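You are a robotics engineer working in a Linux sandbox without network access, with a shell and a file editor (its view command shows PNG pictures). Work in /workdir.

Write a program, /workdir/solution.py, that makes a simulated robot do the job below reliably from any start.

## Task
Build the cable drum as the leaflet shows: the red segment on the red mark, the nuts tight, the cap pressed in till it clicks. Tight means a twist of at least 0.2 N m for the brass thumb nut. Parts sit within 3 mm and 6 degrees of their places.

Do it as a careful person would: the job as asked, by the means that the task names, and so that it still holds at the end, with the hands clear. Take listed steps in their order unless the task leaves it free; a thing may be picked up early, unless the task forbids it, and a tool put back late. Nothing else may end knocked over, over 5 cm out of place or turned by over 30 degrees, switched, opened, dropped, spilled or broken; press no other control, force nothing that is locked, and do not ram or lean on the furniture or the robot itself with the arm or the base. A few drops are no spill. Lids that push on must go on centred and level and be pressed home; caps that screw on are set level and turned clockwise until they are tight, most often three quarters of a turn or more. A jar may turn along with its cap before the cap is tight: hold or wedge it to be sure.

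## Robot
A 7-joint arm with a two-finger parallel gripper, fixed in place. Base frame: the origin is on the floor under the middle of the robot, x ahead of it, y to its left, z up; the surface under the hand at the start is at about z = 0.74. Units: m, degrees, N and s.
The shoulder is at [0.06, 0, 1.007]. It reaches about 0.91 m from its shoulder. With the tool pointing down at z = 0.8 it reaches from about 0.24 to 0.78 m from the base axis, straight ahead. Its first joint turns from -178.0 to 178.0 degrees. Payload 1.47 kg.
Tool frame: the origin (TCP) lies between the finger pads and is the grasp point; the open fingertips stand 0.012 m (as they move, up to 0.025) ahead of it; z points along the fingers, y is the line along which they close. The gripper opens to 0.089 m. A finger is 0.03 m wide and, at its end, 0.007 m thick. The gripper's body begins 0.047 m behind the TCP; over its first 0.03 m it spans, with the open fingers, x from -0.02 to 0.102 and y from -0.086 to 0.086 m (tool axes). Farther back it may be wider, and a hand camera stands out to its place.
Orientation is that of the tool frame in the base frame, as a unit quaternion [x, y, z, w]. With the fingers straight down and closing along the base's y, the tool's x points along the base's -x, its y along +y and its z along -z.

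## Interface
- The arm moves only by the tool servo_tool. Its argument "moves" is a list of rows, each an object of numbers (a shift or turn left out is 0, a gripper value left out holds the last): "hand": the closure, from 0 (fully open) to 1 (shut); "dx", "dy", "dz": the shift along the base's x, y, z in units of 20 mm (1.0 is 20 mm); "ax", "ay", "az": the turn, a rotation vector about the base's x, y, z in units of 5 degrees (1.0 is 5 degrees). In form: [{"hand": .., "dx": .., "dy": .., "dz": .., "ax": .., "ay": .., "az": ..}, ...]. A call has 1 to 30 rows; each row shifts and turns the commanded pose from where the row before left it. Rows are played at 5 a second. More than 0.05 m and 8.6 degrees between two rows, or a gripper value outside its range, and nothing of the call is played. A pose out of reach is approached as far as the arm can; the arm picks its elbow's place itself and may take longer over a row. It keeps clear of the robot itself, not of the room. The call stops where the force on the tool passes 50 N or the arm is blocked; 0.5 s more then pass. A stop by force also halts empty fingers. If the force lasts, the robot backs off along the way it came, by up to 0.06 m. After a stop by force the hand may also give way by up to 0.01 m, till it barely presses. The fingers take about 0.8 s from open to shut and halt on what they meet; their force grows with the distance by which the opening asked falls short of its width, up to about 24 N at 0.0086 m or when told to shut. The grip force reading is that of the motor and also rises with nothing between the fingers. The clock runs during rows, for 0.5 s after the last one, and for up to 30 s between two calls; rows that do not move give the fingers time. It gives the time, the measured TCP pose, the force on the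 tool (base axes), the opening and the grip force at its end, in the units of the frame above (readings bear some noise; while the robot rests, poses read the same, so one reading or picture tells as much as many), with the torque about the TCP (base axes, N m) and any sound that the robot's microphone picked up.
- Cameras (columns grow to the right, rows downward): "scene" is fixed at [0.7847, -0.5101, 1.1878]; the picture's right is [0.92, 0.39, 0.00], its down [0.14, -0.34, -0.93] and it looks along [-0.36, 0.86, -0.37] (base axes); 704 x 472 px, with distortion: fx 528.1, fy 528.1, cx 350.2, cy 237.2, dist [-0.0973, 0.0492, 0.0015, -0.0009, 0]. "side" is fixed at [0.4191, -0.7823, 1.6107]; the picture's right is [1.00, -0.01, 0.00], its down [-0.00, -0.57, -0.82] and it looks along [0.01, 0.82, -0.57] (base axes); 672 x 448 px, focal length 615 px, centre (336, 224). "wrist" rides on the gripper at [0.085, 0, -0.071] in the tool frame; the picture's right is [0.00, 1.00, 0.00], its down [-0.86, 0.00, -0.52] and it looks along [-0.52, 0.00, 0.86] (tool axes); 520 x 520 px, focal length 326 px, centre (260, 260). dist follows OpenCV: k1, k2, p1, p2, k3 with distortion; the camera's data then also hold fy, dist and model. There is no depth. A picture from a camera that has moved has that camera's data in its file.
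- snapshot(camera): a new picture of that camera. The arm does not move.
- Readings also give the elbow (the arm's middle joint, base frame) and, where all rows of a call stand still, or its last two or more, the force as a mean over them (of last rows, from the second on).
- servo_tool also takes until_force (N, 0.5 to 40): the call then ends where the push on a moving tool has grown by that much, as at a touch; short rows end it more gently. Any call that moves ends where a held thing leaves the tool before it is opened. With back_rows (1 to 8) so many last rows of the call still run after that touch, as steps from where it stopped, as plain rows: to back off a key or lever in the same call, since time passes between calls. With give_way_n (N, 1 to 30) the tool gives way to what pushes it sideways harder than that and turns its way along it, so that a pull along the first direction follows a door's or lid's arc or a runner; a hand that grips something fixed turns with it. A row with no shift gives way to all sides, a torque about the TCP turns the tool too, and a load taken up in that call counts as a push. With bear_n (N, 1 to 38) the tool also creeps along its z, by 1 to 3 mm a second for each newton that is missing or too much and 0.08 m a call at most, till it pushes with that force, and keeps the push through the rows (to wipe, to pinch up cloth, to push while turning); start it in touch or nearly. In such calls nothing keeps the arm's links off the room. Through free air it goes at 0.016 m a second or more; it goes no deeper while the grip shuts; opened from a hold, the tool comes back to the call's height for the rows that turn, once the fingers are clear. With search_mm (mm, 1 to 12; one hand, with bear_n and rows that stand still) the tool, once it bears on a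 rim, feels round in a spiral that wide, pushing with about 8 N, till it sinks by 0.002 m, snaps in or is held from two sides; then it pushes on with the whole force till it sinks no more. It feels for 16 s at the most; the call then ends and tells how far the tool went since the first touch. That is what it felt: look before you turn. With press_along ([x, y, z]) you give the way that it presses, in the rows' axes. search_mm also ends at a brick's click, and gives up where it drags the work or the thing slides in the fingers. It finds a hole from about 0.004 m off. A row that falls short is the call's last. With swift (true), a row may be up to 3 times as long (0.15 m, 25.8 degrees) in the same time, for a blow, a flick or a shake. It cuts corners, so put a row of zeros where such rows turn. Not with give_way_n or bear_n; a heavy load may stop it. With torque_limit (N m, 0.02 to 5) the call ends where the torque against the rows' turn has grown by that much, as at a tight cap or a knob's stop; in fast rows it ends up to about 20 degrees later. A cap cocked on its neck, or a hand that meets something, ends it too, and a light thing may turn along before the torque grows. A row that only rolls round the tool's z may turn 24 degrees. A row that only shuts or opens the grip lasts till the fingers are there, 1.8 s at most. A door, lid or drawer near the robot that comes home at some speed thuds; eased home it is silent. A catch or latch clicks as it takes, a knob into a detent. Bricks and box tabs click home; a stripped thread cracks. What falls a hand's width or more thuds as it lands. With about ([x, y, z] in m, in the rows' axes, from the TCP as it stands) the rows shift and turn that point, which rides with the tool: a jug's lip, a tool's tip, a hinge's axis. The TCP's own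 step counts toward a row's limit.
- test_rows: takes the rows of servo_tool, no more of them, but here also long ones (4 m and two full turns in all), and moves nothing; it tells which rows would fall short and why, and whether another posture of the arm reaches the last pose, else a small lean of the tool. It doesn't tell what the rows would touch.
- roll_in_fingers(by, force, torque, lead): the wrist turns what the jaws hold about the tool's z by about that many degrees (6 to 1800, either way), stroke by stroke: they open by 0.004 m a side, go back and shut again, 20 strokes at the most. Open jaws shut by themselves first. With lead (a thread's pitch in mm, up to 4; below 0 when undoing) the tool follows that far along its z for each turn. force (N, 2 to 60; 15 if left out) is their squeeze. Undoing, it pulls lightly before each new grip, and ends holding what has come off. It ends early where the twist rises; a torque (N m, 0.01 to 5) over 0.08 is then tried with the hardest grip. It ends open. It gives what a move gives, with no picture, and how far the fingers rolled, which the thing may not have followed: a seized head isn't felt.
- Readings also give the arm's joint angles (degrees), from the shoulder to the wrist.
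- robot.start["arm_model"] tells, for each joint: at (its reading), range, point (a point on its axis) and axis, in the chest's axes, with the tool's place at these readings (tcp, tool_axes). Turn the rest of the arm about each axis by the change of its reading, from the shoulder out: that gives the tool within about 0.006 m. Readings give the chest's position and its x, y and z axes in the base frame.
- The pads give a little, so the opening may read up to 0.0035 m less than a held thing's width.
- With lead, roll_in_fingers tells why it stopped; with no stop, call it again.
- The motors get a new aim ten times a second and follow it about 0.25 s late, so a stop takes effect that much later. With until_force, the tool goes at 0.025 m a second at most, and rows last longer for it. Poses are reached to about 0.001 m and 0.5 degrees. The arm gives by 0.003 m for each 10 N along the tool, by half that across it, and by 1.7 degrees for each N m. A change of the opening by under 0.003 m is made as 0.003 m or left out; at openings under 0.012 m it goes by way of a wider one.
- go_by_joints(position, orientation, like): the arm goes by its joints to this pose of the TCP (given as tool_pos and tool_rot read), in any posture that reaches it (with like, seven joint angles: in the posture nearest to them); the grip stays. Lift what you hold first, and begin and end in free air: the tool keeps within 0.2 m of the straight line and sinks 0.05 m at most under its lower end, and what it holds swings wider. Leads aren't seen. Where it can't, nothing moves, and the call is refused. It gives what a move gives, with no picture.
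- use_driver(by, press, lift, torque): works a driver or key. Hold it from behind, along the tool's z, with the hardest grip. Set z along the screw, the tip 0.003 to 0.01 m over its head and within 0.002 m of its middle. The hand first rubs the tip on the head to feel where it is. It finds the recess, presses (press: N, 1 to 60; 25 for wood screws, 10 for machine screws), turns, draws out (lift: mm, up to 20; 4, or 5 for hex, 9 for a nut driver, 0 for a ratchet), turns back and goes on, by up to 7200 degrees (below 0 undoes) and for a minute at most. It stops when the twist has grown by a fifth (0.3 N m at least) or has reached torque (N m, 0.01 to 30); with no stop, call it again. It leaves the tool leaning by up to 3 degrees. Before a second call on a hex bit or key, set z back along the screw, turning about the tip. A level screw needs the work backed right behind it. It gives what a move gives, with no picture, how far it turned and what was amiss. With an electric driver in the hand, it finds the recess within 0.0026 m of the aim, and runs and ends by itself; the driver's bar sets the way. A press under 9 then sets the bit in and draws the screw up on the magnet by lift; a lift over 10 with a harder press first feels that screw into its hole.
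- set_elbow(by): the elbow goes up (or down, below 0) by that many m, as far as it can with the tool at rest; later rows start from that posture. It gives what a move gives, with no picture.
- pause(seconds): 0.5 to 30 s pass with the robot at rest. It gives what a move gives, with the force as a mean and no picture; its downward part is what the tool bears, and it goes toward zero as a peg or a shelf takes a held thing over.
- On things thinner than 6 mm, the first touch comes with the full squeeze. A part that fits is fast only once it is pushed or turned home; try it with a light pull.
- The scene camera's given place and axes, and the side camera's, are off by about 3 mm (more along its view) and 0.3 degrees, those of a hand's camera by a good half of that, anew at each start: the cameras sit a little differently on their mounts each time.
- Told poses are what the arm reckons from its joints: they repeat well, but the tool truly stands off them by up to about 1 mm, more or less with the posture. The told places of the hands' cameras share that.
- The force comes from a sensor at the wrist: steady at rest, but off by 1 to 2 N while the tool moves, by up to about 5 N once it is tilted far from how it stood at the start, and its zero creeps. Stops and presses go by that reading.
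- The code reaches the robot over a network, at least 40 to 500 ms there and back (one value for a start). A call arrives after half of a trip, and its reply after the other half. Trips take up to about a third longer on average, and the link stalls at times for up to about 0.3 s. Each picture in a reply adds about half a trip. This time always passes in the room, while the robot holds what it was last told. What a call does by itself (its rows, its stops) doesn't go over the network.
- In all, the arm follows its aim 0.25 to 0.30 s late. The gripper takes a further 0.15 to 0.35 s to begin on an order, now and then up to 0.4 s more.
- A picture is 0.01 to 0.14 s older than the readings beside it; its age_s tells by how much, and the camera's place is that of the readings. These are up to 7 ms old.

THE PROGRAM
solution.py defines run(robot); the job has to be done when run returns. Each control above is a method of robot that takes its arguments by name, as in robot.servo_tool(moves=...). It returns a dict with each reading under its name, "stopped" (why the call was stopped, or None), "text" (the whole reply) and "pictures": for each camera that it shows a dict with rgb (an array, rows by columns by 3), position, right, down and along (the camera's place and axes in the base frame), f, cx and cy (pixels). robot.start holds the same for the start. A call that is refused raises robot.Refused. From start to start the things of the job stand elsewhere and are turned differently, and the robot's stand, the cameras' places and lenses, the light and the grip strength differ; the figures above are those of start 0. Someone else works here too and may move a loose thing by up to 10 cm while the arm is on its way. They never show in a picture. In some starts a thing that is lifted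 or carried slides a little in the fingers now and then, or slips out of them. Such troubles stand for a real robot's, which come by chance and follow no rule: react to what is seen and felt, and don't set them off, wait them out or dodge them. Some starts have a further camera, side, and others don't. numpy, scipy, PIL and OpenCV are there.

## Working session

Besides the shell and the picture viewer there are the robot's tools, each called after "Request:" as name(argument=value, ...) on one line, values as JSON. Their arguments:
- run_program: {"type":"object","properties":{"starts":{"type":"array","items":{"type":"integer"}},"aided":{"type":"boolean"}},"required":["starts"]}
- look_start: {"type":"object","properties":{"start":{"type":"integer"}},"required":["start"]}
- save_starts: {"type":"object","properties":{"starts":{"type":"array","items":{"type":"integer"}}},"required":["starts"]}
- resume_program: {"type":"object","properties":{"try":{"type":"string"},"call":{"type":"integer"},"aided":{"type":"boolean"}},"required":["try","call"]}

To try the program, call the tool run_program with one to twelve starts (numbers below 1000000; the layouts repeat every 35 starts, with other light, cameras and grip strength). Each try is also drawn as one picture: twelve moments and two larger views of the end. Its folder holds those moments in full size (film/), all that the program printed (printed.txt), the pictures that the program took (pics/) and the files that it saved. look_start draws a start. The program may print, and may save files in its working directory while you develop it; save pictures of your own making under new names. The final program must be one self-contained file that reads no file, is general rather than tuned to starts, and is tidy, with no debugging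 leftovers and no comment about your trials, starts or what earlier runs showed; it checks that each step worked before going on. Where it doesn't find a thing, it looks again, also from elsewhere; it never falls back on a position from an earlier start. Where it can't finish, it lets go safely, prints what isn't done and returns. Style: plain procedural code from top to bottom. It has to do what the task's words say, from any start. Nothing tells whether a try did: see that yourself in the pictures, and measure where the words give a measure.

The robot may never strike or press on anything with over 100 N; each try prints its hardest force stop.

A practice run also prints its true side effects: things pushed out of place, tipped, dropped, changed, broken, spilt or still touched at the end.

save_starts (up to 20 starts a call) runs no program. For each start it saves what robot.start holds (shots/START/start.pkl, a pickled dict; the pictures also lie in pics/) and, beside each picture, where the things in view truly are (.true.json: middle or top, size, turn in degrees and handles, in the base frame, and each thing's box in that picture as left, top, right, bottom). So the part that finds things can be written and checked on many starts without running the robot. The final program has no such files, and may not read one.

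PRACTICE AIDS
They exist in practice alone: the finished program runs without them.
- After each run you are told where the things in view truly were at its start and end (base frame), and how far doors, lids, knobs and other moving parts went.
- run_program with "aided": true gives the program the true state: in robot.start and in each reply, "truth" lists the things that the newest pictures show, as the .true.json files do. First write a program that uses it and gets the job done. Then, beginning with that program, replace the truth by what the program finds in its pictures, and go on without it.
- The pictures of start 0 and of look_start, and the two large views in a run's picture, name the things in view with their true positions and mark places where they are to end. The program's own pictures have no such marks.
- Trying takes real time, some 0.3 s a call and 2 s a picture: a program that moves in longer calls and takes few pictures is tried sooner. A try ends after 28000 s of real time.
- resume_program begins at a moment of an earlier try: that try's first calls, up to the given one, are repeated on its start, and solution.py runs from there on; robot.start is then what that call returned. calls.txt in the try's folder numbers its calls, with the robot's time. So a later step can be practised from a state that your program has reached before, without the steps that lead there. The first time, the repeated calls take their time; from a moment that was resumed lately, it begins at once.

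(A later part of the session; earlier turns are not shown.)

Request:
run_program(starts=[106,119,122,124,126,128,131,133,135,137,139,123], aided=true)

```text
start 106: the program ran to its end; ended at 1224 s after 574 calls; force stops 0; side effects: none; picture: runs/028_start106/film.png
truly, at the start (base frame, m): red rim segment middle [0.425, 0.503, 0.765], turned -43.0 degrees; white rim segment middle [0.305, 0.606, 0.765], turned 135.0 degrees; white rim segment middle [0.482, 0.56, 0.765], turned -47.0 degrees; white rim segment middle [0.394, 0.727, 0.764], turned -121.0 degrees; white rim segment middle [0.369, 0.447, 0.765], turned -44.0 degrees; white rim segment middle [0.246, 0.562, 0.765], turned -176.0 degrees; top drum cheek middle [0.758, 0.206, 0.771], turned -45.0 degrees; spacer sleeve middle [0.366, 0.568, 0.766], turned 17.0 degrees; spacer sleeve middle [0.499, 0.239, 0.766], turned 54.0 degrees; spacer sleeve middle [0.344, 0.364, 0.748], turned -46.0 degrees; anchor pin middle [0.717, 0.052, 0.776], turned -45.0 degrees; brass thumb nut middle [0.396, 0.3, 0.752], turned 136.0 degrees; brass thumb nut middle [0.569, 0.201, 0.761], turned -45.0 degrees; brass thumb nut middle [0.611, 0.158, 0.761], turned -45.0 degrees; shaft cap middle [0.663, 0.104, 0.763], turned -45.0 degrees; drum hub middle [0.578, 0.387, 0.798], turned -45.0 degrees
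truly, at the end (base frame, m): red rim segment middle [0.522, 0.332, 0.799], turned -46.0 degrees; white rim segment middle [0.558, 0.463, 0.799], turned -166.0 degrees; white rim segment middle [0.634, 0.442, 0.799], turned 135.0 degrees; white rim segment middle [0.503, 0.407, 0.799], turned 75.0 degrees; white rim segment middle [0.654, 0.367, 0.799], turned 75.0 degrees; white rim segment middle [0.598, 0.311, 0.799], turned 15.0 degrees; top drum cheek middle [0.578, 0.387, 0.822], turned -45.0 degrees; spacer sleeve middle [0.526, 0.373, 0.8], turned 108.0 degrees; spacer sleeve middle [0.593, 0.439, 0.8], turned 94.0 degrees; spacer sleeve middle [0.616, 0.348, 0.8], turned -15.0 degrees; anchor pin middle [0.519, 0.329, 0.811], turned -45.0 degrees; brass thumb nut middle [0.592, 0.439, 0.824], turned -44.0 degrees; brass thumb nut middle [0.526, 0.373, 0.824], turned -54.0 degrees; brass thumb nut middle [0.616, 0.349, 0.824], turned -41.0 degrees; shaft cap middle [0.578, 0.387, 0.844], turned -15.0 degrees; drum hub middle [0.578, 0.387, 0.798], turned -45.0 degrees
The red rim segment slipped out of the fingers and is searched for.
The white rim segment did not go in and was put down again.
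The white rim segment slipped out of the fingers and is searched for.
The spacer sleeve slipped out of the fingers and is searched for.
The nut is tight at 0.27 N m.
The nut is tight at 0.32 N m.
The nut is tight at 0.28 N m.
The drum is built.

start 119: the program ran to its end; ended at 1379 s after 575 calls; force stops 0; side effects: none; picture: runs/028_start119/film.png
truly, at the start (base frame, m): red rim segment middle [0.249, 0.468, 0.765], turned -43.0 degrees; white rim segment middle [0.17, 0.61, 0.765], turned 135.0 degrees; white rim segment middle [0.305, 0.524, 0.765], turned -47.0 degrees; white rim segment middle [0.223, 0.66, 0.765], turned 127.0 degrees; white rim segment middle [0.192, 0.411, 0.765], turned -44.0 degrees; white rim segment middle [0.062, 0.534, 0.765], turned -65.0 degrees; top drum cheek middle [0.581, 0.171, 0.771], turned -45.0 degrees; spacer sleeve middle [0.104, 0.435, 0.766], turned -165.0 degrees; spacer sleeve middle [0.269, 0.288, 0.766], turned -45.0 degrees; spacer sleeve middle [0.217, 0.266, 0.748], turned 136.0 degrees; anchor pin middle [0.54, 0.017, 0.776], turned -45.0 degrees; brass thumb nut middle [0.166, 0.333, 0.752], turned -44.0 degrees; brass thumb nut middle [0.267, 0.229, 0.752], turned -44.0 degrees; brass thumb nut middle [0.398, 0.134, 0.761], turned 163.0 degrees; shaft cap middle [0.486, 0.068, 0.763], turned -45.0 degrees; drum hub middle [0.401, 0.351, 0.798], turned -45.0 degrees
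truly, at the end (base frame, m): red rim segment middle [0.345, 0.296, 0.799], turned -45.0 degrees; white rim segment middle [0.477, 0.331, 0.799], turned 74.0 degrees; white rim segment middle [0.456, 0.407, 0.799], turned 135.0 degrees; white rim segment middle [0.326, 0.372, 0.799], turned -105.0 degrees; white rim segment middle [0.381, 0.427, 0.799], turned -166.0 degrees; white rim segment middle [0.421, 0.276, 0.799], turned 15.0 degrees; top drum cheek middle [0.401, 0.351, 0.822], turned -45.0 degrees; spacer sleeve middle [0.416, 0.404, 0.8], turned 105.0 degrees; spacer sleeve middle [0.439, 0.313, 0.8], turned 30.0 degrees; spacer sleeve middle [0.349, 0.338, 0.8], turned 92.0 degrees; anchor pin middle [0.342, 0.293, 0.811], turned -43.0 degrees; brass thumb nut middle [0.439, 0.313, 0.824], turned -56.0 degrees; brass thumb nut middle [0.415, 0.404, 0.824], turned 51.0 degrees; brass thumb nut middle [0.349, 0.338, 0.824], turned 171.0 degrees; shaft cap middle [0.401, 0.352, 0.844], turned 0.0 degrees; drum hub middle [0.401, 0.352, 0.798], turned -45.0 degrees
The nut is tight at 0.25 N m.
The nut is tight at 0.31 N m.
The nut is tight at 0.27 N m.
The drum is built.

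start 122: the program ran to its end; ended at 1238 s after 631 calls; force stops 0; side effects: none; picture: runs/028_start122/film.png
truly, at the start (base frame, m): red rim segment middle [0.446, 0.481, 0.765], turned -28.0 degrees; white rim segment middle [0.302, 0.614, 0.752], turned 36.0 degrees; white rim segment middle [0.518, 0.524, 0.765], turned -47.0 degrees; white rim segment middle [0.454, 0.69, 0.752], turned -39.0 degrees; white rim segment middle [0.404, 0.411, 0.765], turned -44.0 degrees; white rim segment middle [0.341, 0.401, 0.765], turned 145.0 degrees; top drum cheek middle [0.793, 0.171, 0.771], turned -45.0 degrees; spacer sleeve middle [0.262, 0.525, 0.766], turned 109.0 degrees; spacer sleeve middle [0.432, 0.269, 0.748], turned -42.0 degrees; spacer sleeve middle [0.518, 0.251, 0.766], turned -45.0 degrees; anchor pin middle [0.709, 0.061, 0.774], turned 104.0 degrees; brass thumb nut middle [0.561, 0.208, 0.761], turned -45.0 degrees; brass thumb nut middle [0.562, 0.123, 0.748], turned -151.0 degrees; brass thumb nut middle [0.646, 0.123, 0.761], turned -45.0 degrees; shaft cap middle [0.677, 0.095, 0.763], turned 137.0 degrees; drum parts board middle [0.592, 0.33, 0.76], turned -45.0 degrees
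truly, at the end (base frame, m): red rim segment middle [0.558, 0.296, 0.799], turned -45.0 degrees; white rim segment middle [0.633, 0.275, 0.799], turned 15.0 degrees; white rim segment middle [0.669, 0.406, 0.799], turned 135.0 degrees; white rim segment middle [0.538, 0.372, 0.799], turned -105.0 degrees; white rim segment middle [0.689, 0.33, 0.799], turned 75.0 degrees; white rim segment middle [0.594, 0.427, 0.799], turned -165.0 degrees; top drum cheek middle [0.614, 0.351, 0.822], turned -46.0 degrees; spacer sleeve middle [0.561, 0.338, 0.8], turned 124.0 degrees; spacer sleeve middle [0.652, 0.313, 0.8], turned -121.0 degrees; anchor pin middle [0.555, 0.292, 0.811], turned 120.0 degrees; brass thumb nut middle [0.652, 0.313, 0.824], turned -36.0 degrees; brass thumb nut middle [0.628, 0.403, 0.824], turned -111.0 degrees; brass thumb nut middle [0.561, 0.337, 0.824], turned -38.0 degrees; shaft cap middle [0.614, 0.351, 0.844], turned 151.0 degrees; drum hub middle [0.614, 0.351, 0.798], turned -45.0 degrees; drum parts board middle [0.592, 0.33, 0.76], turned -45.0 degrees
The white rim segment did not go in and was put down again.
The nut is tight at 0.27 N m.
The nut is tight at 0.26 N m.
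The nut is tight at 0.29 N m.
The drum is built.

start 124: the program ran to its end; ended at 1926 s after 787 calls; force stops 0; side effects: drum rim5 on the floor; picture: runs/028_start124/film.png
truly, at the start (base frame, m): red rim segment middle [0.425, 0.432, 0.765], turned -43.0 degrees; white rim segment middle [0.308, 0.561, 0.765], turned -57.0 degrees; white rim segment middle [0.482, 0.489, 0.765], turned -47.0 degrees; white rim segment middle [0.374, 0.666, 0.762], turned -88.0 degrees; white rim segment middle [0.369, 0.376, 0.765], turned -44.0 degrees; white rim segment middle [0.192, 0.425, 0.755], turned -19.0 degrees; top drum cheek middle [0.758, 0.136, 0.771], turned -45.0 degrees; spacer sleeve middle [0.336, 0.463, 0.766], turned 79.0 degrees; spacer sleeve middle [0.461, 0.573, 0.766], turned -170.0 degrees; spacer sleeve middle [0.381, 0.268, 0.752], turned 52.0 degrees; anchor pin middle [0.717, -0.019, 0.776], turned -45.0 degrees; brass thumb nut middle [0.5, 0.144, 0.751], turned -80.0 degrees; brass thumb nut middle [0.569, 0.13, 0.761], turned -45.0 degrees; brass thumb nut middle [0.623, 0.084, 0.761], turned -134.0 degrees; shaft cap middle [0.663, 0.033, 0.763], turned -45.0 degrees; drum parts board middle [0.557, 0.295, 0.76], turned -45.0 degrees
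truly, at the end (base frame, m): red rim segment middle [0.523, 0.26, 0.799], turned -45.0 degrees; white rim segment middle [0.654, 0.296, 0.799], turned 75.0 degrees; white rim segment middle [0.633, 0.372, 0.799], turned 135.0 degrees; white rim segment middle [0.557, 0.392, 0.799], turned -165.0 degrees; white rim segment middle [0.598, 0.24, 0.799], turned 15.0 degrees; white rim segment middle [-0.105, 0.251, 0.012], turned 120.0 degrees; top drum cheek middle [0.758, 0.136, 0.771], turned -45.0 degrees; spacer sleeve middle [0.336, 0.463, 0.766], turned 79.0 degrees; spacer sleeve middle [0.461, 0.573, 0.766], turned -170.0 degrees; spacer sleeve middle [0.381, 0.268, 0.752], turned 52.0 degrees; anchor pin middle [0.717, -0.019, 0.776], turned -45.0 degrees; brass thumb nut middle [0.5, 0.144, 0.751], turned -80.0 degrees; brass thumb nut middle [0.569, 0.13, 0.761], turned -45.0 degrees; brass thumb nut middle [0.623, 0.084, 0.761], turned -134.0 degrees; shaft cap middle [0.663, 0.033, 0.763], turned -45.0 degrees
The white rim segment slipped out of the fingers and is searched for.
Not done: still to be built in: white rim segment, spacer sleeve, spacer sleeve, spacer sleeve, top drum cheek, brass thumb nut, brass thumb nut, brass thumb nut, anchor pin, shaft cap.

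start 126: the program ran to its end; ended at 1180 s after 521 calls; force stops 0; side effects: none; picture: runs/028_start126/film.png
truly, at the start (base frame, m): red rim segment middle [0.461, 0.468, 0.765], turned -43.0 degrees; white rim segment middle [0.371, 0.558, 0.765], turned -48.0 degrees; white rim segment middle [0.518, 0.524, 0.765], turned -47.0 degrees; white rim segment middle [0.419, 0.629, 0.765], turned -154.0 degrees; white rim segment middle [0.404, 0.411, 0.765], turned -44.0 degrees; white rim segment middle [0.252, 0.539, 0.763], turned -20.0 degrees; top drum cheek middle [0.793, 0.171, 0.771], turned -45.0 degrees; spacer sleeve middle [0.409, 0.464, 0.766], turned 111.0 degrees; spacer sleeve middle [0.482, 0.288, 0.766], turned -45.0 degrees; spacer sleeve middle [0.515, 0.226, 0.766], turned -131.0 degrees; anchor pin middle [0.752, 0.017, 0.776], turned -45.0 degrees; brass thumb nut middle [0.571, 0.183, 0.761], turned 46.0 degrees; brass thumb nut middle [0.593, 0.118, 0.753], turned -58.0 degrees; brass thumb nut middle [0.668, 0.109, 0.761], turned 46.0 degrees; shaft cap middle [0.698, 0.068, 0.763], turned -45.0 degrees; drum hub middle [0.613, 0.351, 0.798], turned -45.0 degrees
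truly, at the end (base frame, m): red rim segment middle [0.557, 0.296, 0.799], turned -45.0 degrees; white rim segment middle [0.538, 0.372, 0.799], turned -105.0 degrees; white rim segment middle [0.669, 0.407, 0.799], turned 135.0 degrees; white rim segment middle [0.688, 0.331, 0.799], turned 75.0 degrees; white rim segment middle [0.593, 0.427, 0.799], turned -165.0 degrees; white rim segment middle [0.633, 0.275, 0.799], turned 15.0 degrees; top drum cheek middle [0.613, 0.351, 0.822], turned -45.0 degrees; spacer sleeve middle [0.561, 0.338, 0.8], turned 83.0 degrees; spacer sleeve middle [0.627, 0.404, 0.8], turned -60.0 degrees; spacer sleeve middle [0.652, 0.313, 0.8], turned 139.0 degrees; anchor pin middle [0.554, 0.293, 0.811], turned -45.0 degrees; brass thumb nut middle [0.561, 0.338, 0.824], turned 85.0 degrees; brass thumb nut middle [0.627, 0.403, 0.824], turned -2.0 degrees; brass thumb nut middle [0.651, 0.313, 0.824], turned 38.0 degrees; shaft cap middle [0.613, 0.351, 0.844], turned -30.0 degrees; drum hub middle [0.613, 0.351, 0.798], turned -45.0 degrees
The white rim segment slipped out of the fingers and is searched for.
The nut is tight at 0.27 N m.
The nut is tight at 0.29 N m.
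The brass thumb nut slipped out of the fingers and is searched for.
The nut is tight at 0.25 N m.
The drum is built.

start 128: the program ran to its end; ended at 1203 s after 525 calls; force stops 0; side effects: none; picture: runs/028_start128/film.png
truly, at the start (base frame, m): red rim segment middle [0.355, 0.503, 0.765], turned -43.0 degrees; white rim segment middle [0.197, 0.472, 0.765], turned 126.0 degrees; white rim segment middle [0.411, 0.56, 0.765], turned -47.0 degrees; white rim segment middle [0.251, 0.662, 0.765], turned 149.0 degrees; white rim segment middle [0.296, 0.464, 0.765], turned 135.0 degrees; white rim segment middle [0.151, 0.559, 0.765], turned -130.0 degrees; top drum cheek middle [0.687, 0.206, 0.771], turned -45.0 degrees; spacer sleeve middle [0.248, 0.418, 0.766], turned -172.0 degrees; spacer sleeve middle [0.317, 0.35, 0.766], turned 68.0 degrees; spacer sleeve middle [0.339, 0.59, 0.766], turned -62.0 degrees; anchor pin middle [0.669, 0.038, 0.774], turned 43.0 degrees; brass thumb nut middle [0.413, 0.228, 0.752], turned -47.0 degrees; brass thumb nut middle [0.498, 0.201, 0.761], turned -45.0 degrees; brass thumb nut middle [0.511, 0.137, 0.752], turned -42.0 degrees; shaft cap middle [0.588, 0.119, 0.763], turned 149.0 degrees
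truly, at the end (base frame, m): red rim segment middle [0.452, 0.332, 0.799], turned -45.0 degrees; white rim segment middle [0.527, 0.311, 0.799], turned 15.0 degrees; white rim segment middle [0.563, 0.442, 0.799], turned 135.0 degrees; white rim segment middle [0.487, 0.463, 0.799], turned -165.0 degrees; white rim segment middle [0.583, 0.366, 0.799], turned 75.0 degrees; white rim segment middle [0.431, 0.407, 0.799], turned -105.0 degrees; top drum cheek middle [0.507, 0.387, 0.822], turned -45.0 degrees; spacer sleeve middle [0.545, 0.348, 0.8], turned 143.0 degrees; spacer sleeve middle [0.522, 0.439, 0.8], turned 173.0 degrees; spacer sleeve middle [0.455, 0.373, 0.8], turned -31.0 degrees; anchor pin middle [0.449, 0.328, 0.811], turned 43.0 degrees; brass thumb nut middle [0.521, 0.439, 0.824], turned -42.0 degrees; brass thumb nut middle [0.455, 0.373, 0.824], turned -38.0 degrees; brass thumb nut middle [0.545, 0.349, 0.824], turned 61.0 degrees; shaft cap middle [0.507, 0.387, 0.844], turned 180.0 degrees; drum hub middle [0.507, 0.387, 0.798], turned -45.0 degrees
The nut is tight at 0.26 N m.
The nut is tight at 0.24 N m.
The nut is tight at 0.26 N m.
The drum is built.

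start 131: the program ran to its end; ended at 1244 s after 523 calls; force stops 0; side effects: none; picture: runs/028_start131/film.png
truly, at the start (base frame, m): red rim segment middle [0.39, 0.326, 0.765], turned -43.0 degrees; white rim segment middle [0.33, 0.426, 0.765], turned -142.0 degrees; white rim segment middle [0.447, 0.383, 0.765], turned -47.0 degrees; white rim segment middle [0.361, 0.559, 0.761], turned 100.0 degrees; white rim segment middle [0.333, 0.27, 0.765], turned -44.0 degrees; white rim segment middle [0.208, 0.394, 0.765], turned -88.0 degrees; top drum cheek middle [0.723, 0.03, 0.771], turned -45.0 degrees; spacer sleeve middle [0.374, 0.183, 0.766], turned -45.0 degrees; spacer sleeve middle [0.411, 0.146, 0.766], turned -45.0 degrees; spacer sleeve middle [0.585, -0.019, 0.766], turned -64.0 degrees; anchor pin middle [0.682, -0.125, 0.776], turned -45.0 degrees; brass thumb nut middle [0.455, 0.12, 0.761], turned -135.0 degrees; brass thumb nut middle [0.475, 0.026, 0.752], turned -44.0 degrees; brass thumb nut middle [0.567, -0.064, 0.751], turned -54.0 degrees; shaft cap middle [0.643, -0.096, 0.763], turned -142.0 degrees; drum hub middle [0.542, 0.21, 0.798], turned -45.0 degrees
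truly, at the end (base frame, m): red rim segment middle [0.487, 0.155, 0.799], turned -45.0 degrees; white rim segment middle [0.618, 0.189, 0.799], turned 75.0 degrees; white rim segment middle [0.598, 0.265, 0.799], turned 134.0 degrees; white rim segment middle [0.467, 0.231, 0.799], turned -105.0 degrees; white rim segment middle [0.522, 0.286, 0.799], turned -165.0 degrees; white rim segment middle [0.563, 0.134, 0.799], turned 14.0 degrees; top drum cheek middle [0.543, 0.21, 0.822], turned -45.0 degrees; spacer sleeve middle [0.491, 0.196, 0.8], turned -60.0 degrees; spacer sleeve middle [0.557, 0.262, 0.8], turned -136.0 degrees; spacer sleeve middle [0.581, 0.172, 0.8], turned 71.0 degrees; anchor pin middle [0.483, 0.151, 0.811], turned -30.0 degrees; brass thumb nut middle [0.49, 0.196, 0.824], turned -143.0 degrees; brass thumb nut middle [0.557, 0.262, 0.824], turned -16.0 degrees; brass thumb nut middle [0.581, 0.172, 0.824], turned -64.0 degrees; shaft cap middle [0.542, 0.21, 0.844], turned -141.0 degrees; drum hub middle [0.542, 0.21, 0.798], turned -45.0 degrees
The nut is tight at 0.26 N m.
The nut is tight at 0.27 N m.
The nut is tight at 0.26 N m.
The drum is built.

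start 133: the program ran to its end; ended at 1260 s after 525 calls; force stops 0; side effects: none; picture: runs/028_start133/film.png
truly, at the start (base frame, m): red rim segment middle [0.249, 0.468, 0.765], turned -43.0 degrees; white rim segment middle [0.148, 0.581, 0.765], turned 150.0 degrees; white rim segment middle [0.305, 0.524, 0.765], turned -47.0 degrees; white rim segment middle [0.193, 0.651, 0.765], turned 159.0 degrees; white rim segment middle [0.183, 0.422, 0.765], turned -113.0 degrees; white rim segment middle [0.038, 0.516, 0.765], turned -100.0 degrees; top drum cheek middle [0.581, 0.171, 0.771], turned -45.0 degrees; spacer sleeve middle [0.224, 0.25, 0.748], turned -42.0 degrees; spacer sleeve middle [0.184, 0.304, 0.748], turned 134.0 degrees; spacer sleeve middle [0.355, 0.151, 0.752], turned 89.0 degrees; anchor pin middle [0.531, 0.031, 0.776], turned 137.0 degrees; brass thumb nut middle [0.349, 0.208, 0.761], turned -45.0 degrees; brass thumb nut middle [0.392, 0.165, 0.761], turned -45.0 degrees; brass thumb nut middle [0.411, 0.125, 0.761], turned 56.0 degrees; shaft cap middle [0.486, 0.068, 0.763], turned -45.0 degrees
truly, at the end (base frame, m): red rim segment middle [0.346, 0.296, 0.799], turned -45.0 degrees; white rim segment middle [0.457, 0.407, 0.799], turned 134.0 degrees; white rim segment middle [0.326, 0.372, 0.799], turned -105.0 degrees; white rim segment middle [0.381, 0.427, 0.799], turned -165.0 degrees; white rim segment middle [0.477, 0.331, 0.799], turned 75.0 degrees; white rim segment middle [0.422, 0.276, 0.799], turned 15.0 degrees; top drum cheek middle [0.401, 0.351, 0.822], turned -45.0 degrees; spacer sleeve middle [0.349, 0.338, 0.8], turned 30.0 degrees; spacer sleeve middle [0.44,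 0.313, 0.8], turned -47.0 degrees; spacer sleeve middle [0.416, 0.404, 0.8], turned 119.0 degrees; anchor pin middle [0.342, 0.293, 0.811], turned -144.0 degrees; brass thumb nut middle [0.416, 0.404, 0.824], turned -55.0 degrees; brass thumb nut middle [0.44, 0.313, 0.824], turned -54.0 degrees; brass thumb nut middle [0.349, 0.338, 0.824], turned 47.0 degrees; shaft cap middle [0.401, 0.352, 0.844], turned -19.0 degrees; drum hub middle [0.401, 0.352, 0.798], turned -45.0 degrees
The nut is tight at 0.30 N m.
The nut is tight at 0.32 N m.
The nut is tight at 0.26 N m.
The drum is built.

start 135: the program ran to its end; ended at 1167 s after 560 calls; force stops 0; side effects: none; picture: runs/028_start135/film.png
truly, at the start (base frame, m): red rim segment middle [0.249, 0.468, 0.765], turned -43.0 degrees; white rim segment middle [0.064, 0.536, 0.765], turned -129.0 degrees; white rim segment middle [0.305, 0.524, 0.765], turned -47.0 degrees; white rim segment middle [0.232, 0.663, 0.765], turned -87.0 degrees; white rim segment middle [0.192, 0.411, 0.765], turned -44.0 degrees; white rim segment middle [0.069, 0.409, 0.755], turned -53.0 degrees; top drum cheek middle [0.581, 0.171, 0.771], turned -45.0 degrees; spacer sleeve middle [0.115, 0.471, 0.766], turned -130.0 degrees; spacer sleeve middle [0.17, 0.362, 0.766], turned -122.0 degrees; spacer sleeve middle [0.306, 0.251, 0.766], turned -45.0 degrees; anchor pin middle [0.645, -0.049, 0.749], turned 50.0 degrees; brass thumb nut middle [0.349, 0.208, 0.761], turned -45.0 degrees; brass thumb nut middle [0.4, 0.149, 0.761], turned 83.0 degrees; brass thumb nut middle [0.434, 0.123, 0.761], turned -45.0 degrees; shaft cap middle [0.486, 0.068, 0.763], turned -45.0 degrees; drum hub middle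 [0.401, 0.351, 0.798], turned -45.0 degrees
truly, at the end (base frame, m): red rim segment middle [0.346, 0.296, 0.799], turned -45.0 degrees; white rim segment middle [0.477, 0.331, 0.799], turned 76.0 degrees; white rim segment middle [0.422, 0.276, 0.799], turned 15.0 degrees; white rim segment middle [0.456, 0.407, 0.799], turned 136.0 degrees; white rim segment middle [0.38, 0.427, 0.799], turned -165.0 degrees; white rim segment middle [0.325, 0.372, 0.799], turned -105.0 degrees; top drum cheek middle [0.401, 0.351, 0.822], turned -44.0 degrees; spacer sleeve middle [0.415, 0.403, 0.8], turned -88.0 degrees; spacer sleeve middle [0.349, 0.338, 0.8], turned 178.0 degrees; spacer sleeve middle [0.44, 0.314, 0.8], turned -120.0 degrees; anchor pin middle [0.343, 0.292, 0.811], turned 72.0 degrees; brass thumb nut middle [0.415, 0.403, 0.824], turned -55.0 degrees; brass thumb nut middle [0.439, 0.313, 0.824], turned 95.0 degrees; brass thumb nut middle [0.349, 0.337, 0.824], turned -27.0 degrees; shaft cap middle [0.401, 0.351, 0.844], turned -31.0 degrees; drum hub middle [0.401, 0.351, 0.798], turned -45.0 degrees
The white rim segment slipped out of the fingers and is searched for.
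The nut is tight at 0.27 N m.
The nut is tight at 0.26 N m.
The nut is tight at 0.28 N m.
The drum is built.

start 137: the program ran to its end; ended at 1137 s after 498 calls; force stops 0; side effects: none; picture: runs/028_start137/film.png
truly, at the start (base frame, m): red rim segment middle [0.319, 0.468, 0.765], turned -43.0 degrees; white rim segment middle [0.29, 0.602, 0.765], turned 56.0 degrees; white rim segment middle [0.376, 0.524, 0.765], turned -47.0 degrees; white rim segment middle [0.258, 0.67, 0.765], turned -122.0 degrees; white rim segment middle [0.263, 0.411, 0.765], turned -44.0 degrees; white rim segment middle [0.158, 0.511, 0.765], turned 11.0 degrees; top drum cheek middle [0.652, 0.171, 0.771], turned -45.0 degrees; spacer sleeve middle [0.273, 0.293, 0.748], turned -46.0 degrees; spacer sleeve middle [0.234, 0.321, 0.748], turned -43.0 degrees; spacer sleeve middle [0.355, 0.246, 0.766], turned -72.0 degrees; anchor pin middle [0.598, 0.041, 0.774], turned -48.0 degrees; brass thumb nut middle [0.42, 0.208, 0.761], turned -45.0 degrees; brass thumb nut middle [0.462, 0.165, 0.761], turned -45.0 degrees; brass thumb nut middle [0.505, 0.123, 0.761], turned -45.0 degrees; shaft cap middle [0.556, 0.069, 0.763], turned -45.0 degrees
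truly, at the end (base frame, m): red rim segment middle [0.416, 0.296, 0.799], turned -45.0 degrees; white rim segment middle [0.547, 0.331, 0.799], turned 75.0 degrees; white rim segment middle [0.396, 0.372, 0.799], turned -105.0 degrees; white rim segment middle [0.451, 0.427, 0.799], turned -165.0 degrees; white rim segment middle [0.491, 0.275, 0.799], turned 15.0 degrees; white rim segment middle [0.526, 0.406, 0.799], turned 135.0 degrees; top drum cheek middle [0.472, 0.351, 0.822], turned -45.0 degrees; spacer sleeve middle [0.419, 0.337, 0.8], turned -59.0 degrees; spacer sleeve middle [0.51, 0.313, 0.8], turned 30.0 degrees; spacer sleeve middle [0.486, 0.404, 0.8], turned -28.0 degrees; anchor pin middle [0.413, 0.293, 0.811], turned -36.0 degrees; brass thumb nut middle [0.51, 0.313, 0.824], turned -52.0 degrees; brass thumb nut middle [0.419, 0.337, 0.824], turned -37.0 degrees; brass thumb nut middle [0.485, 0.403, 0.824], turned -38.0 degrees; shaft cap middle [0.471, 0.351, 0.844], turned -45.0 degrees; drum hub middle [0.471, 0.351, 0.798], turned -45.0 degrees
The nut is tight at 0.27 N m.
The nut is tight at 0.26 N m.
The nut is tight at 0.25 N m.
The drum is built.

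start 139: the program ran to its end; ended at 1402 s after 581 calls; force stops 0; side effects: none; picture: runs/028_start139/film.png
truly, at the start (base frame, m): red rim segment middle [0.355, 0.433, 0.765], turned -43.0 degrees; white rim segment middle [0.288, 0.548, 0.765], turned 103.0 degrees; white rim segment middle [0.392, 0.493, 0.765], turned -26.0 degrees; white rim segment middle [0.336, 0.629, 0.765], turned -57.0 degrees; white rim segment middle [0.298, 0.376, 0.765], turned -44.0 degrees; white rim segment middle [0.194, 0.446, 0.765], turned -47.0 degrees; top drum cheek middle [0.687, 0.136, 0.771], turned -45.0 degrees; spacer sleeve middle [0.165, 0.54, 0.748], turned 48.0 degrees; spacer sleeve middle [0.434, 0.143, 0.752], turned -48.0 degrees; spacer sleeve middle [0.383, 0.172, 0.748], turned -44.0 degrees; anchor pin middle [0.646, -0.019, 0.776], turned -45.0 degrees; brass thumb nut middle [0.257, 0.34, 0.761], turned -46.0 degrees; brass thumb nut middle [0.318, 0.255, 0.752], turned -107.0 degrees; brass thumb nut middle [0.511, 0.063, 0.751], turned -76.0 degrees; shaft cap middle [0.592, 0.033, 0.763], turned -45.0 degrees; drum hub middle [0.507, 0.316, 0.798], turned -45.0 degrees
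truly, at the end (base frame, m): red rim segment middle [0.452, 0.26, 0.799], turned -45.0 degrees; white rim segment middle [0.562, 0.371, 0.799], turned 135.0 degrees; white rim segment middle [0.431, 0.336, 0.799], turned -105.0 degrees; white rim segment middle [0.527, 0.24, 0.799], turned 15.0 degrees; white rim segment middle [0.487, 0.392, 0.799], turned -165.0 degrees; white rim segment middle [0.583, 0.296, 0.799], turned 75.0 degrees; top drum cheek middle [0.507, 0.316, 0.822], turned -45.0 degrees; spacer sleeve middle [0.455, 0.302, 0.8], turned 157.0 degrees; spacer sleeve middle [0.521, 0.368, 0.8], turned -44.0 degrees; spacer sleeve middle [0.545, 0.278, 0.8], turned 56.0 degrees; anchor pin middle [0.449, 0.257, 0.811], turned -15.0 degrees; brass thumb nut middle [0.455, 0.302, 0.824], turned -54.0 degrees; brass thumb nut middle [0.521, 0.368, 0.824], turned -49.0 degrees; brass thumb nut middle [0.545, 0.278, 0.824], turned -66.0 degrees; shaft cap middle [0.507, 0.316, 0.844], turned -45.0 degrees; drum hub middle [0.507, 0.316, 0.798], turned -45.0 degrees
The spacer sleeve slipped out of the fingers and is searched for.
The nut is tight at 0.25 N m.
The nut is tight at 0.26 N m.
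The nut is tight at 0.28 N m.
The drum is built.

start 123: the program ran to its end; ended at 1006 s after 401 calls; force stops 0; side effects: none; picture: runs/028_start123/film.png
truly, at the start (base frame, m): red rim segment middle [0.355, 0.503, 0.765], turned -43.0 degrees; white rim segment middle [0.229, 0.664, 0.763], turned -39.0 degrees; white rim segment middle [0.411, 0.56, 0.765], turned -47.0 degrees; white rim segment middle [0.381, 0.708, 0.755], turned 143.0 degrees; white rim segment middle [0.298, 0.447, 0.765], turned -44.0 degrees; white rim segment middle [0.198, 0.6, 0.765], turned 133.0 degrees; top drum cheek middle [0.687, 0.206, 0.771], turned -45.0 degrees; spacer sleeve middle [0.243, 0.439, 0.766], turned 12.0 degrees; spacer sleeve middle [0.2, 0.48, 0.766], turned -168.0 degrees; spacer sleeve middle [0.315, 0.308, 0.748], turned -43.0 degrees; anchor pin middle [0.646, 0.052, 0.776], turned -45.0 degrees; brass thumb nut middle [0.424, 0.223, 0.752], turned -35.0 degrees; brass thumb nut middle [0.277, 0.39, 0.761], turned 176.0 degrees; brass thumb nut middle [0.382, 0.304, 0.761], turned 20.0 degrees; shaft cap middle [0.566, 0.142, 0.763], turned -34.0 degrees
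truly, at the end (base frame, m): red rim segment middle [0.452, 0.331, 0.799], turned -46.0 degrees; white rim segment middle [0.583, 0.366, 0.799], turned 75.0 degrees; white rim segment middle [0.527, 0.311, 0.799], turned 15.0 degrees; white rim segment middle [0.384, 0.715, 0.755], turned 159.0 degrees; white rim segment middle [0.487, 0.463, 0.799], turned -165.0 degrees; white rim segment middle [0.563, 0.442, 0.799], turned 135.0 degrees; top drum cheek middle [0.687, 0.206, 0.771], turned -45.0 degrees; spacer sleeve middle [0.243, 0.439, 0.766], turned 12.0 degrees; spacer sleeve middle [0.2, 0.48, 0.766], turned -168.0 degrees; spacer sleeve middle [0.315, 0.308, 0.748], turned -43.0 degrees; anchor pin middle [0.646, 0.052, 0.776], turned -45.0 degrees; brass thumb nut middle [0.424, 0.223, 0.752], turned -35.0 degrees; brass thumb nut middle [0.277, 0.39, 0.761], turned 176.0 degrees; brass thumb nut middle [0.382, 0.304, 0.761], turned 20.0 degrees; shaft cap middle [0.566, 0.142, 0.763], turned -34.0 degrees; drum leaflet middle [0.655, 0.534, 0.873], turned -45.0 degrees
The white rim segment slipped out of the fingers and is searched for.
The white rim segment slipped out of the fingers and is searched for.
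Not done: still to be built in: white rim segment, spacer sleeve, spacer sleeve, spacer sleeve, top drum cheek, brass thumb nut, brass thumb nut, brass thumb nut, anchor pin, shaft cap.
```

```bash
cd /workdir && ls && ls src dev && wc -l src/* && ls runs | tail -15
```

```text
__pycache__
dev
final_025.py.txt
pics
runs
shots
solution.py
src
src_023
src_024
src_025
start0
view
dev:
D.pkl
D2.pkl
D3.pkl
b_cap.py
b_nut.py
build.sh
core0.py
data.py
dims.py
dims2.py
dims3.py
f.py
final.sh
fing.py
lib.py
m.py
margins.py
mont.py
overturn.py
r.py
resume.py
sub.py
t_aim.py
t_edge.py
t_find.py
t_grip.py
t_ik.py
t_last.py
t_layouts.py
t_ray.py
t_regrasp.py
t_seats.py
tab.py
taps.py
taps2.py
tri.py
tri2.py
truth.py
unused.py
v.py
x_base.py
x_collect.py
x_fine.py
x_nut.py
x_resume.py

src:
00_head.py
01_debug.py
10_geometry.py
20_kit.py
30_arm.py
40_seeing.py
45_kit_search.py
50_finding.py
60_grasps.py
70_handling.py
80_job.py
    20 src/00_head.py
    32 src/01_debug.py
   191 src/10_geometry.py
   135 src/20_kit.py
   269 src/30_arm.py
   213 src/40_seeing.py
    73 src/45_kit_search.py
   287 src/50_finding.py
   242 src/60_grasps.py
   186 src/70_handling.py
   320 src/80_job.py
  1968 total
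025_start783209
026_start136144
027_start136144
028_start106
028_start119
028_start122
028_start123
028_start124
028_start126
028_start128
028_start131
028_start133
028_start135
028_start137
028_start139
```

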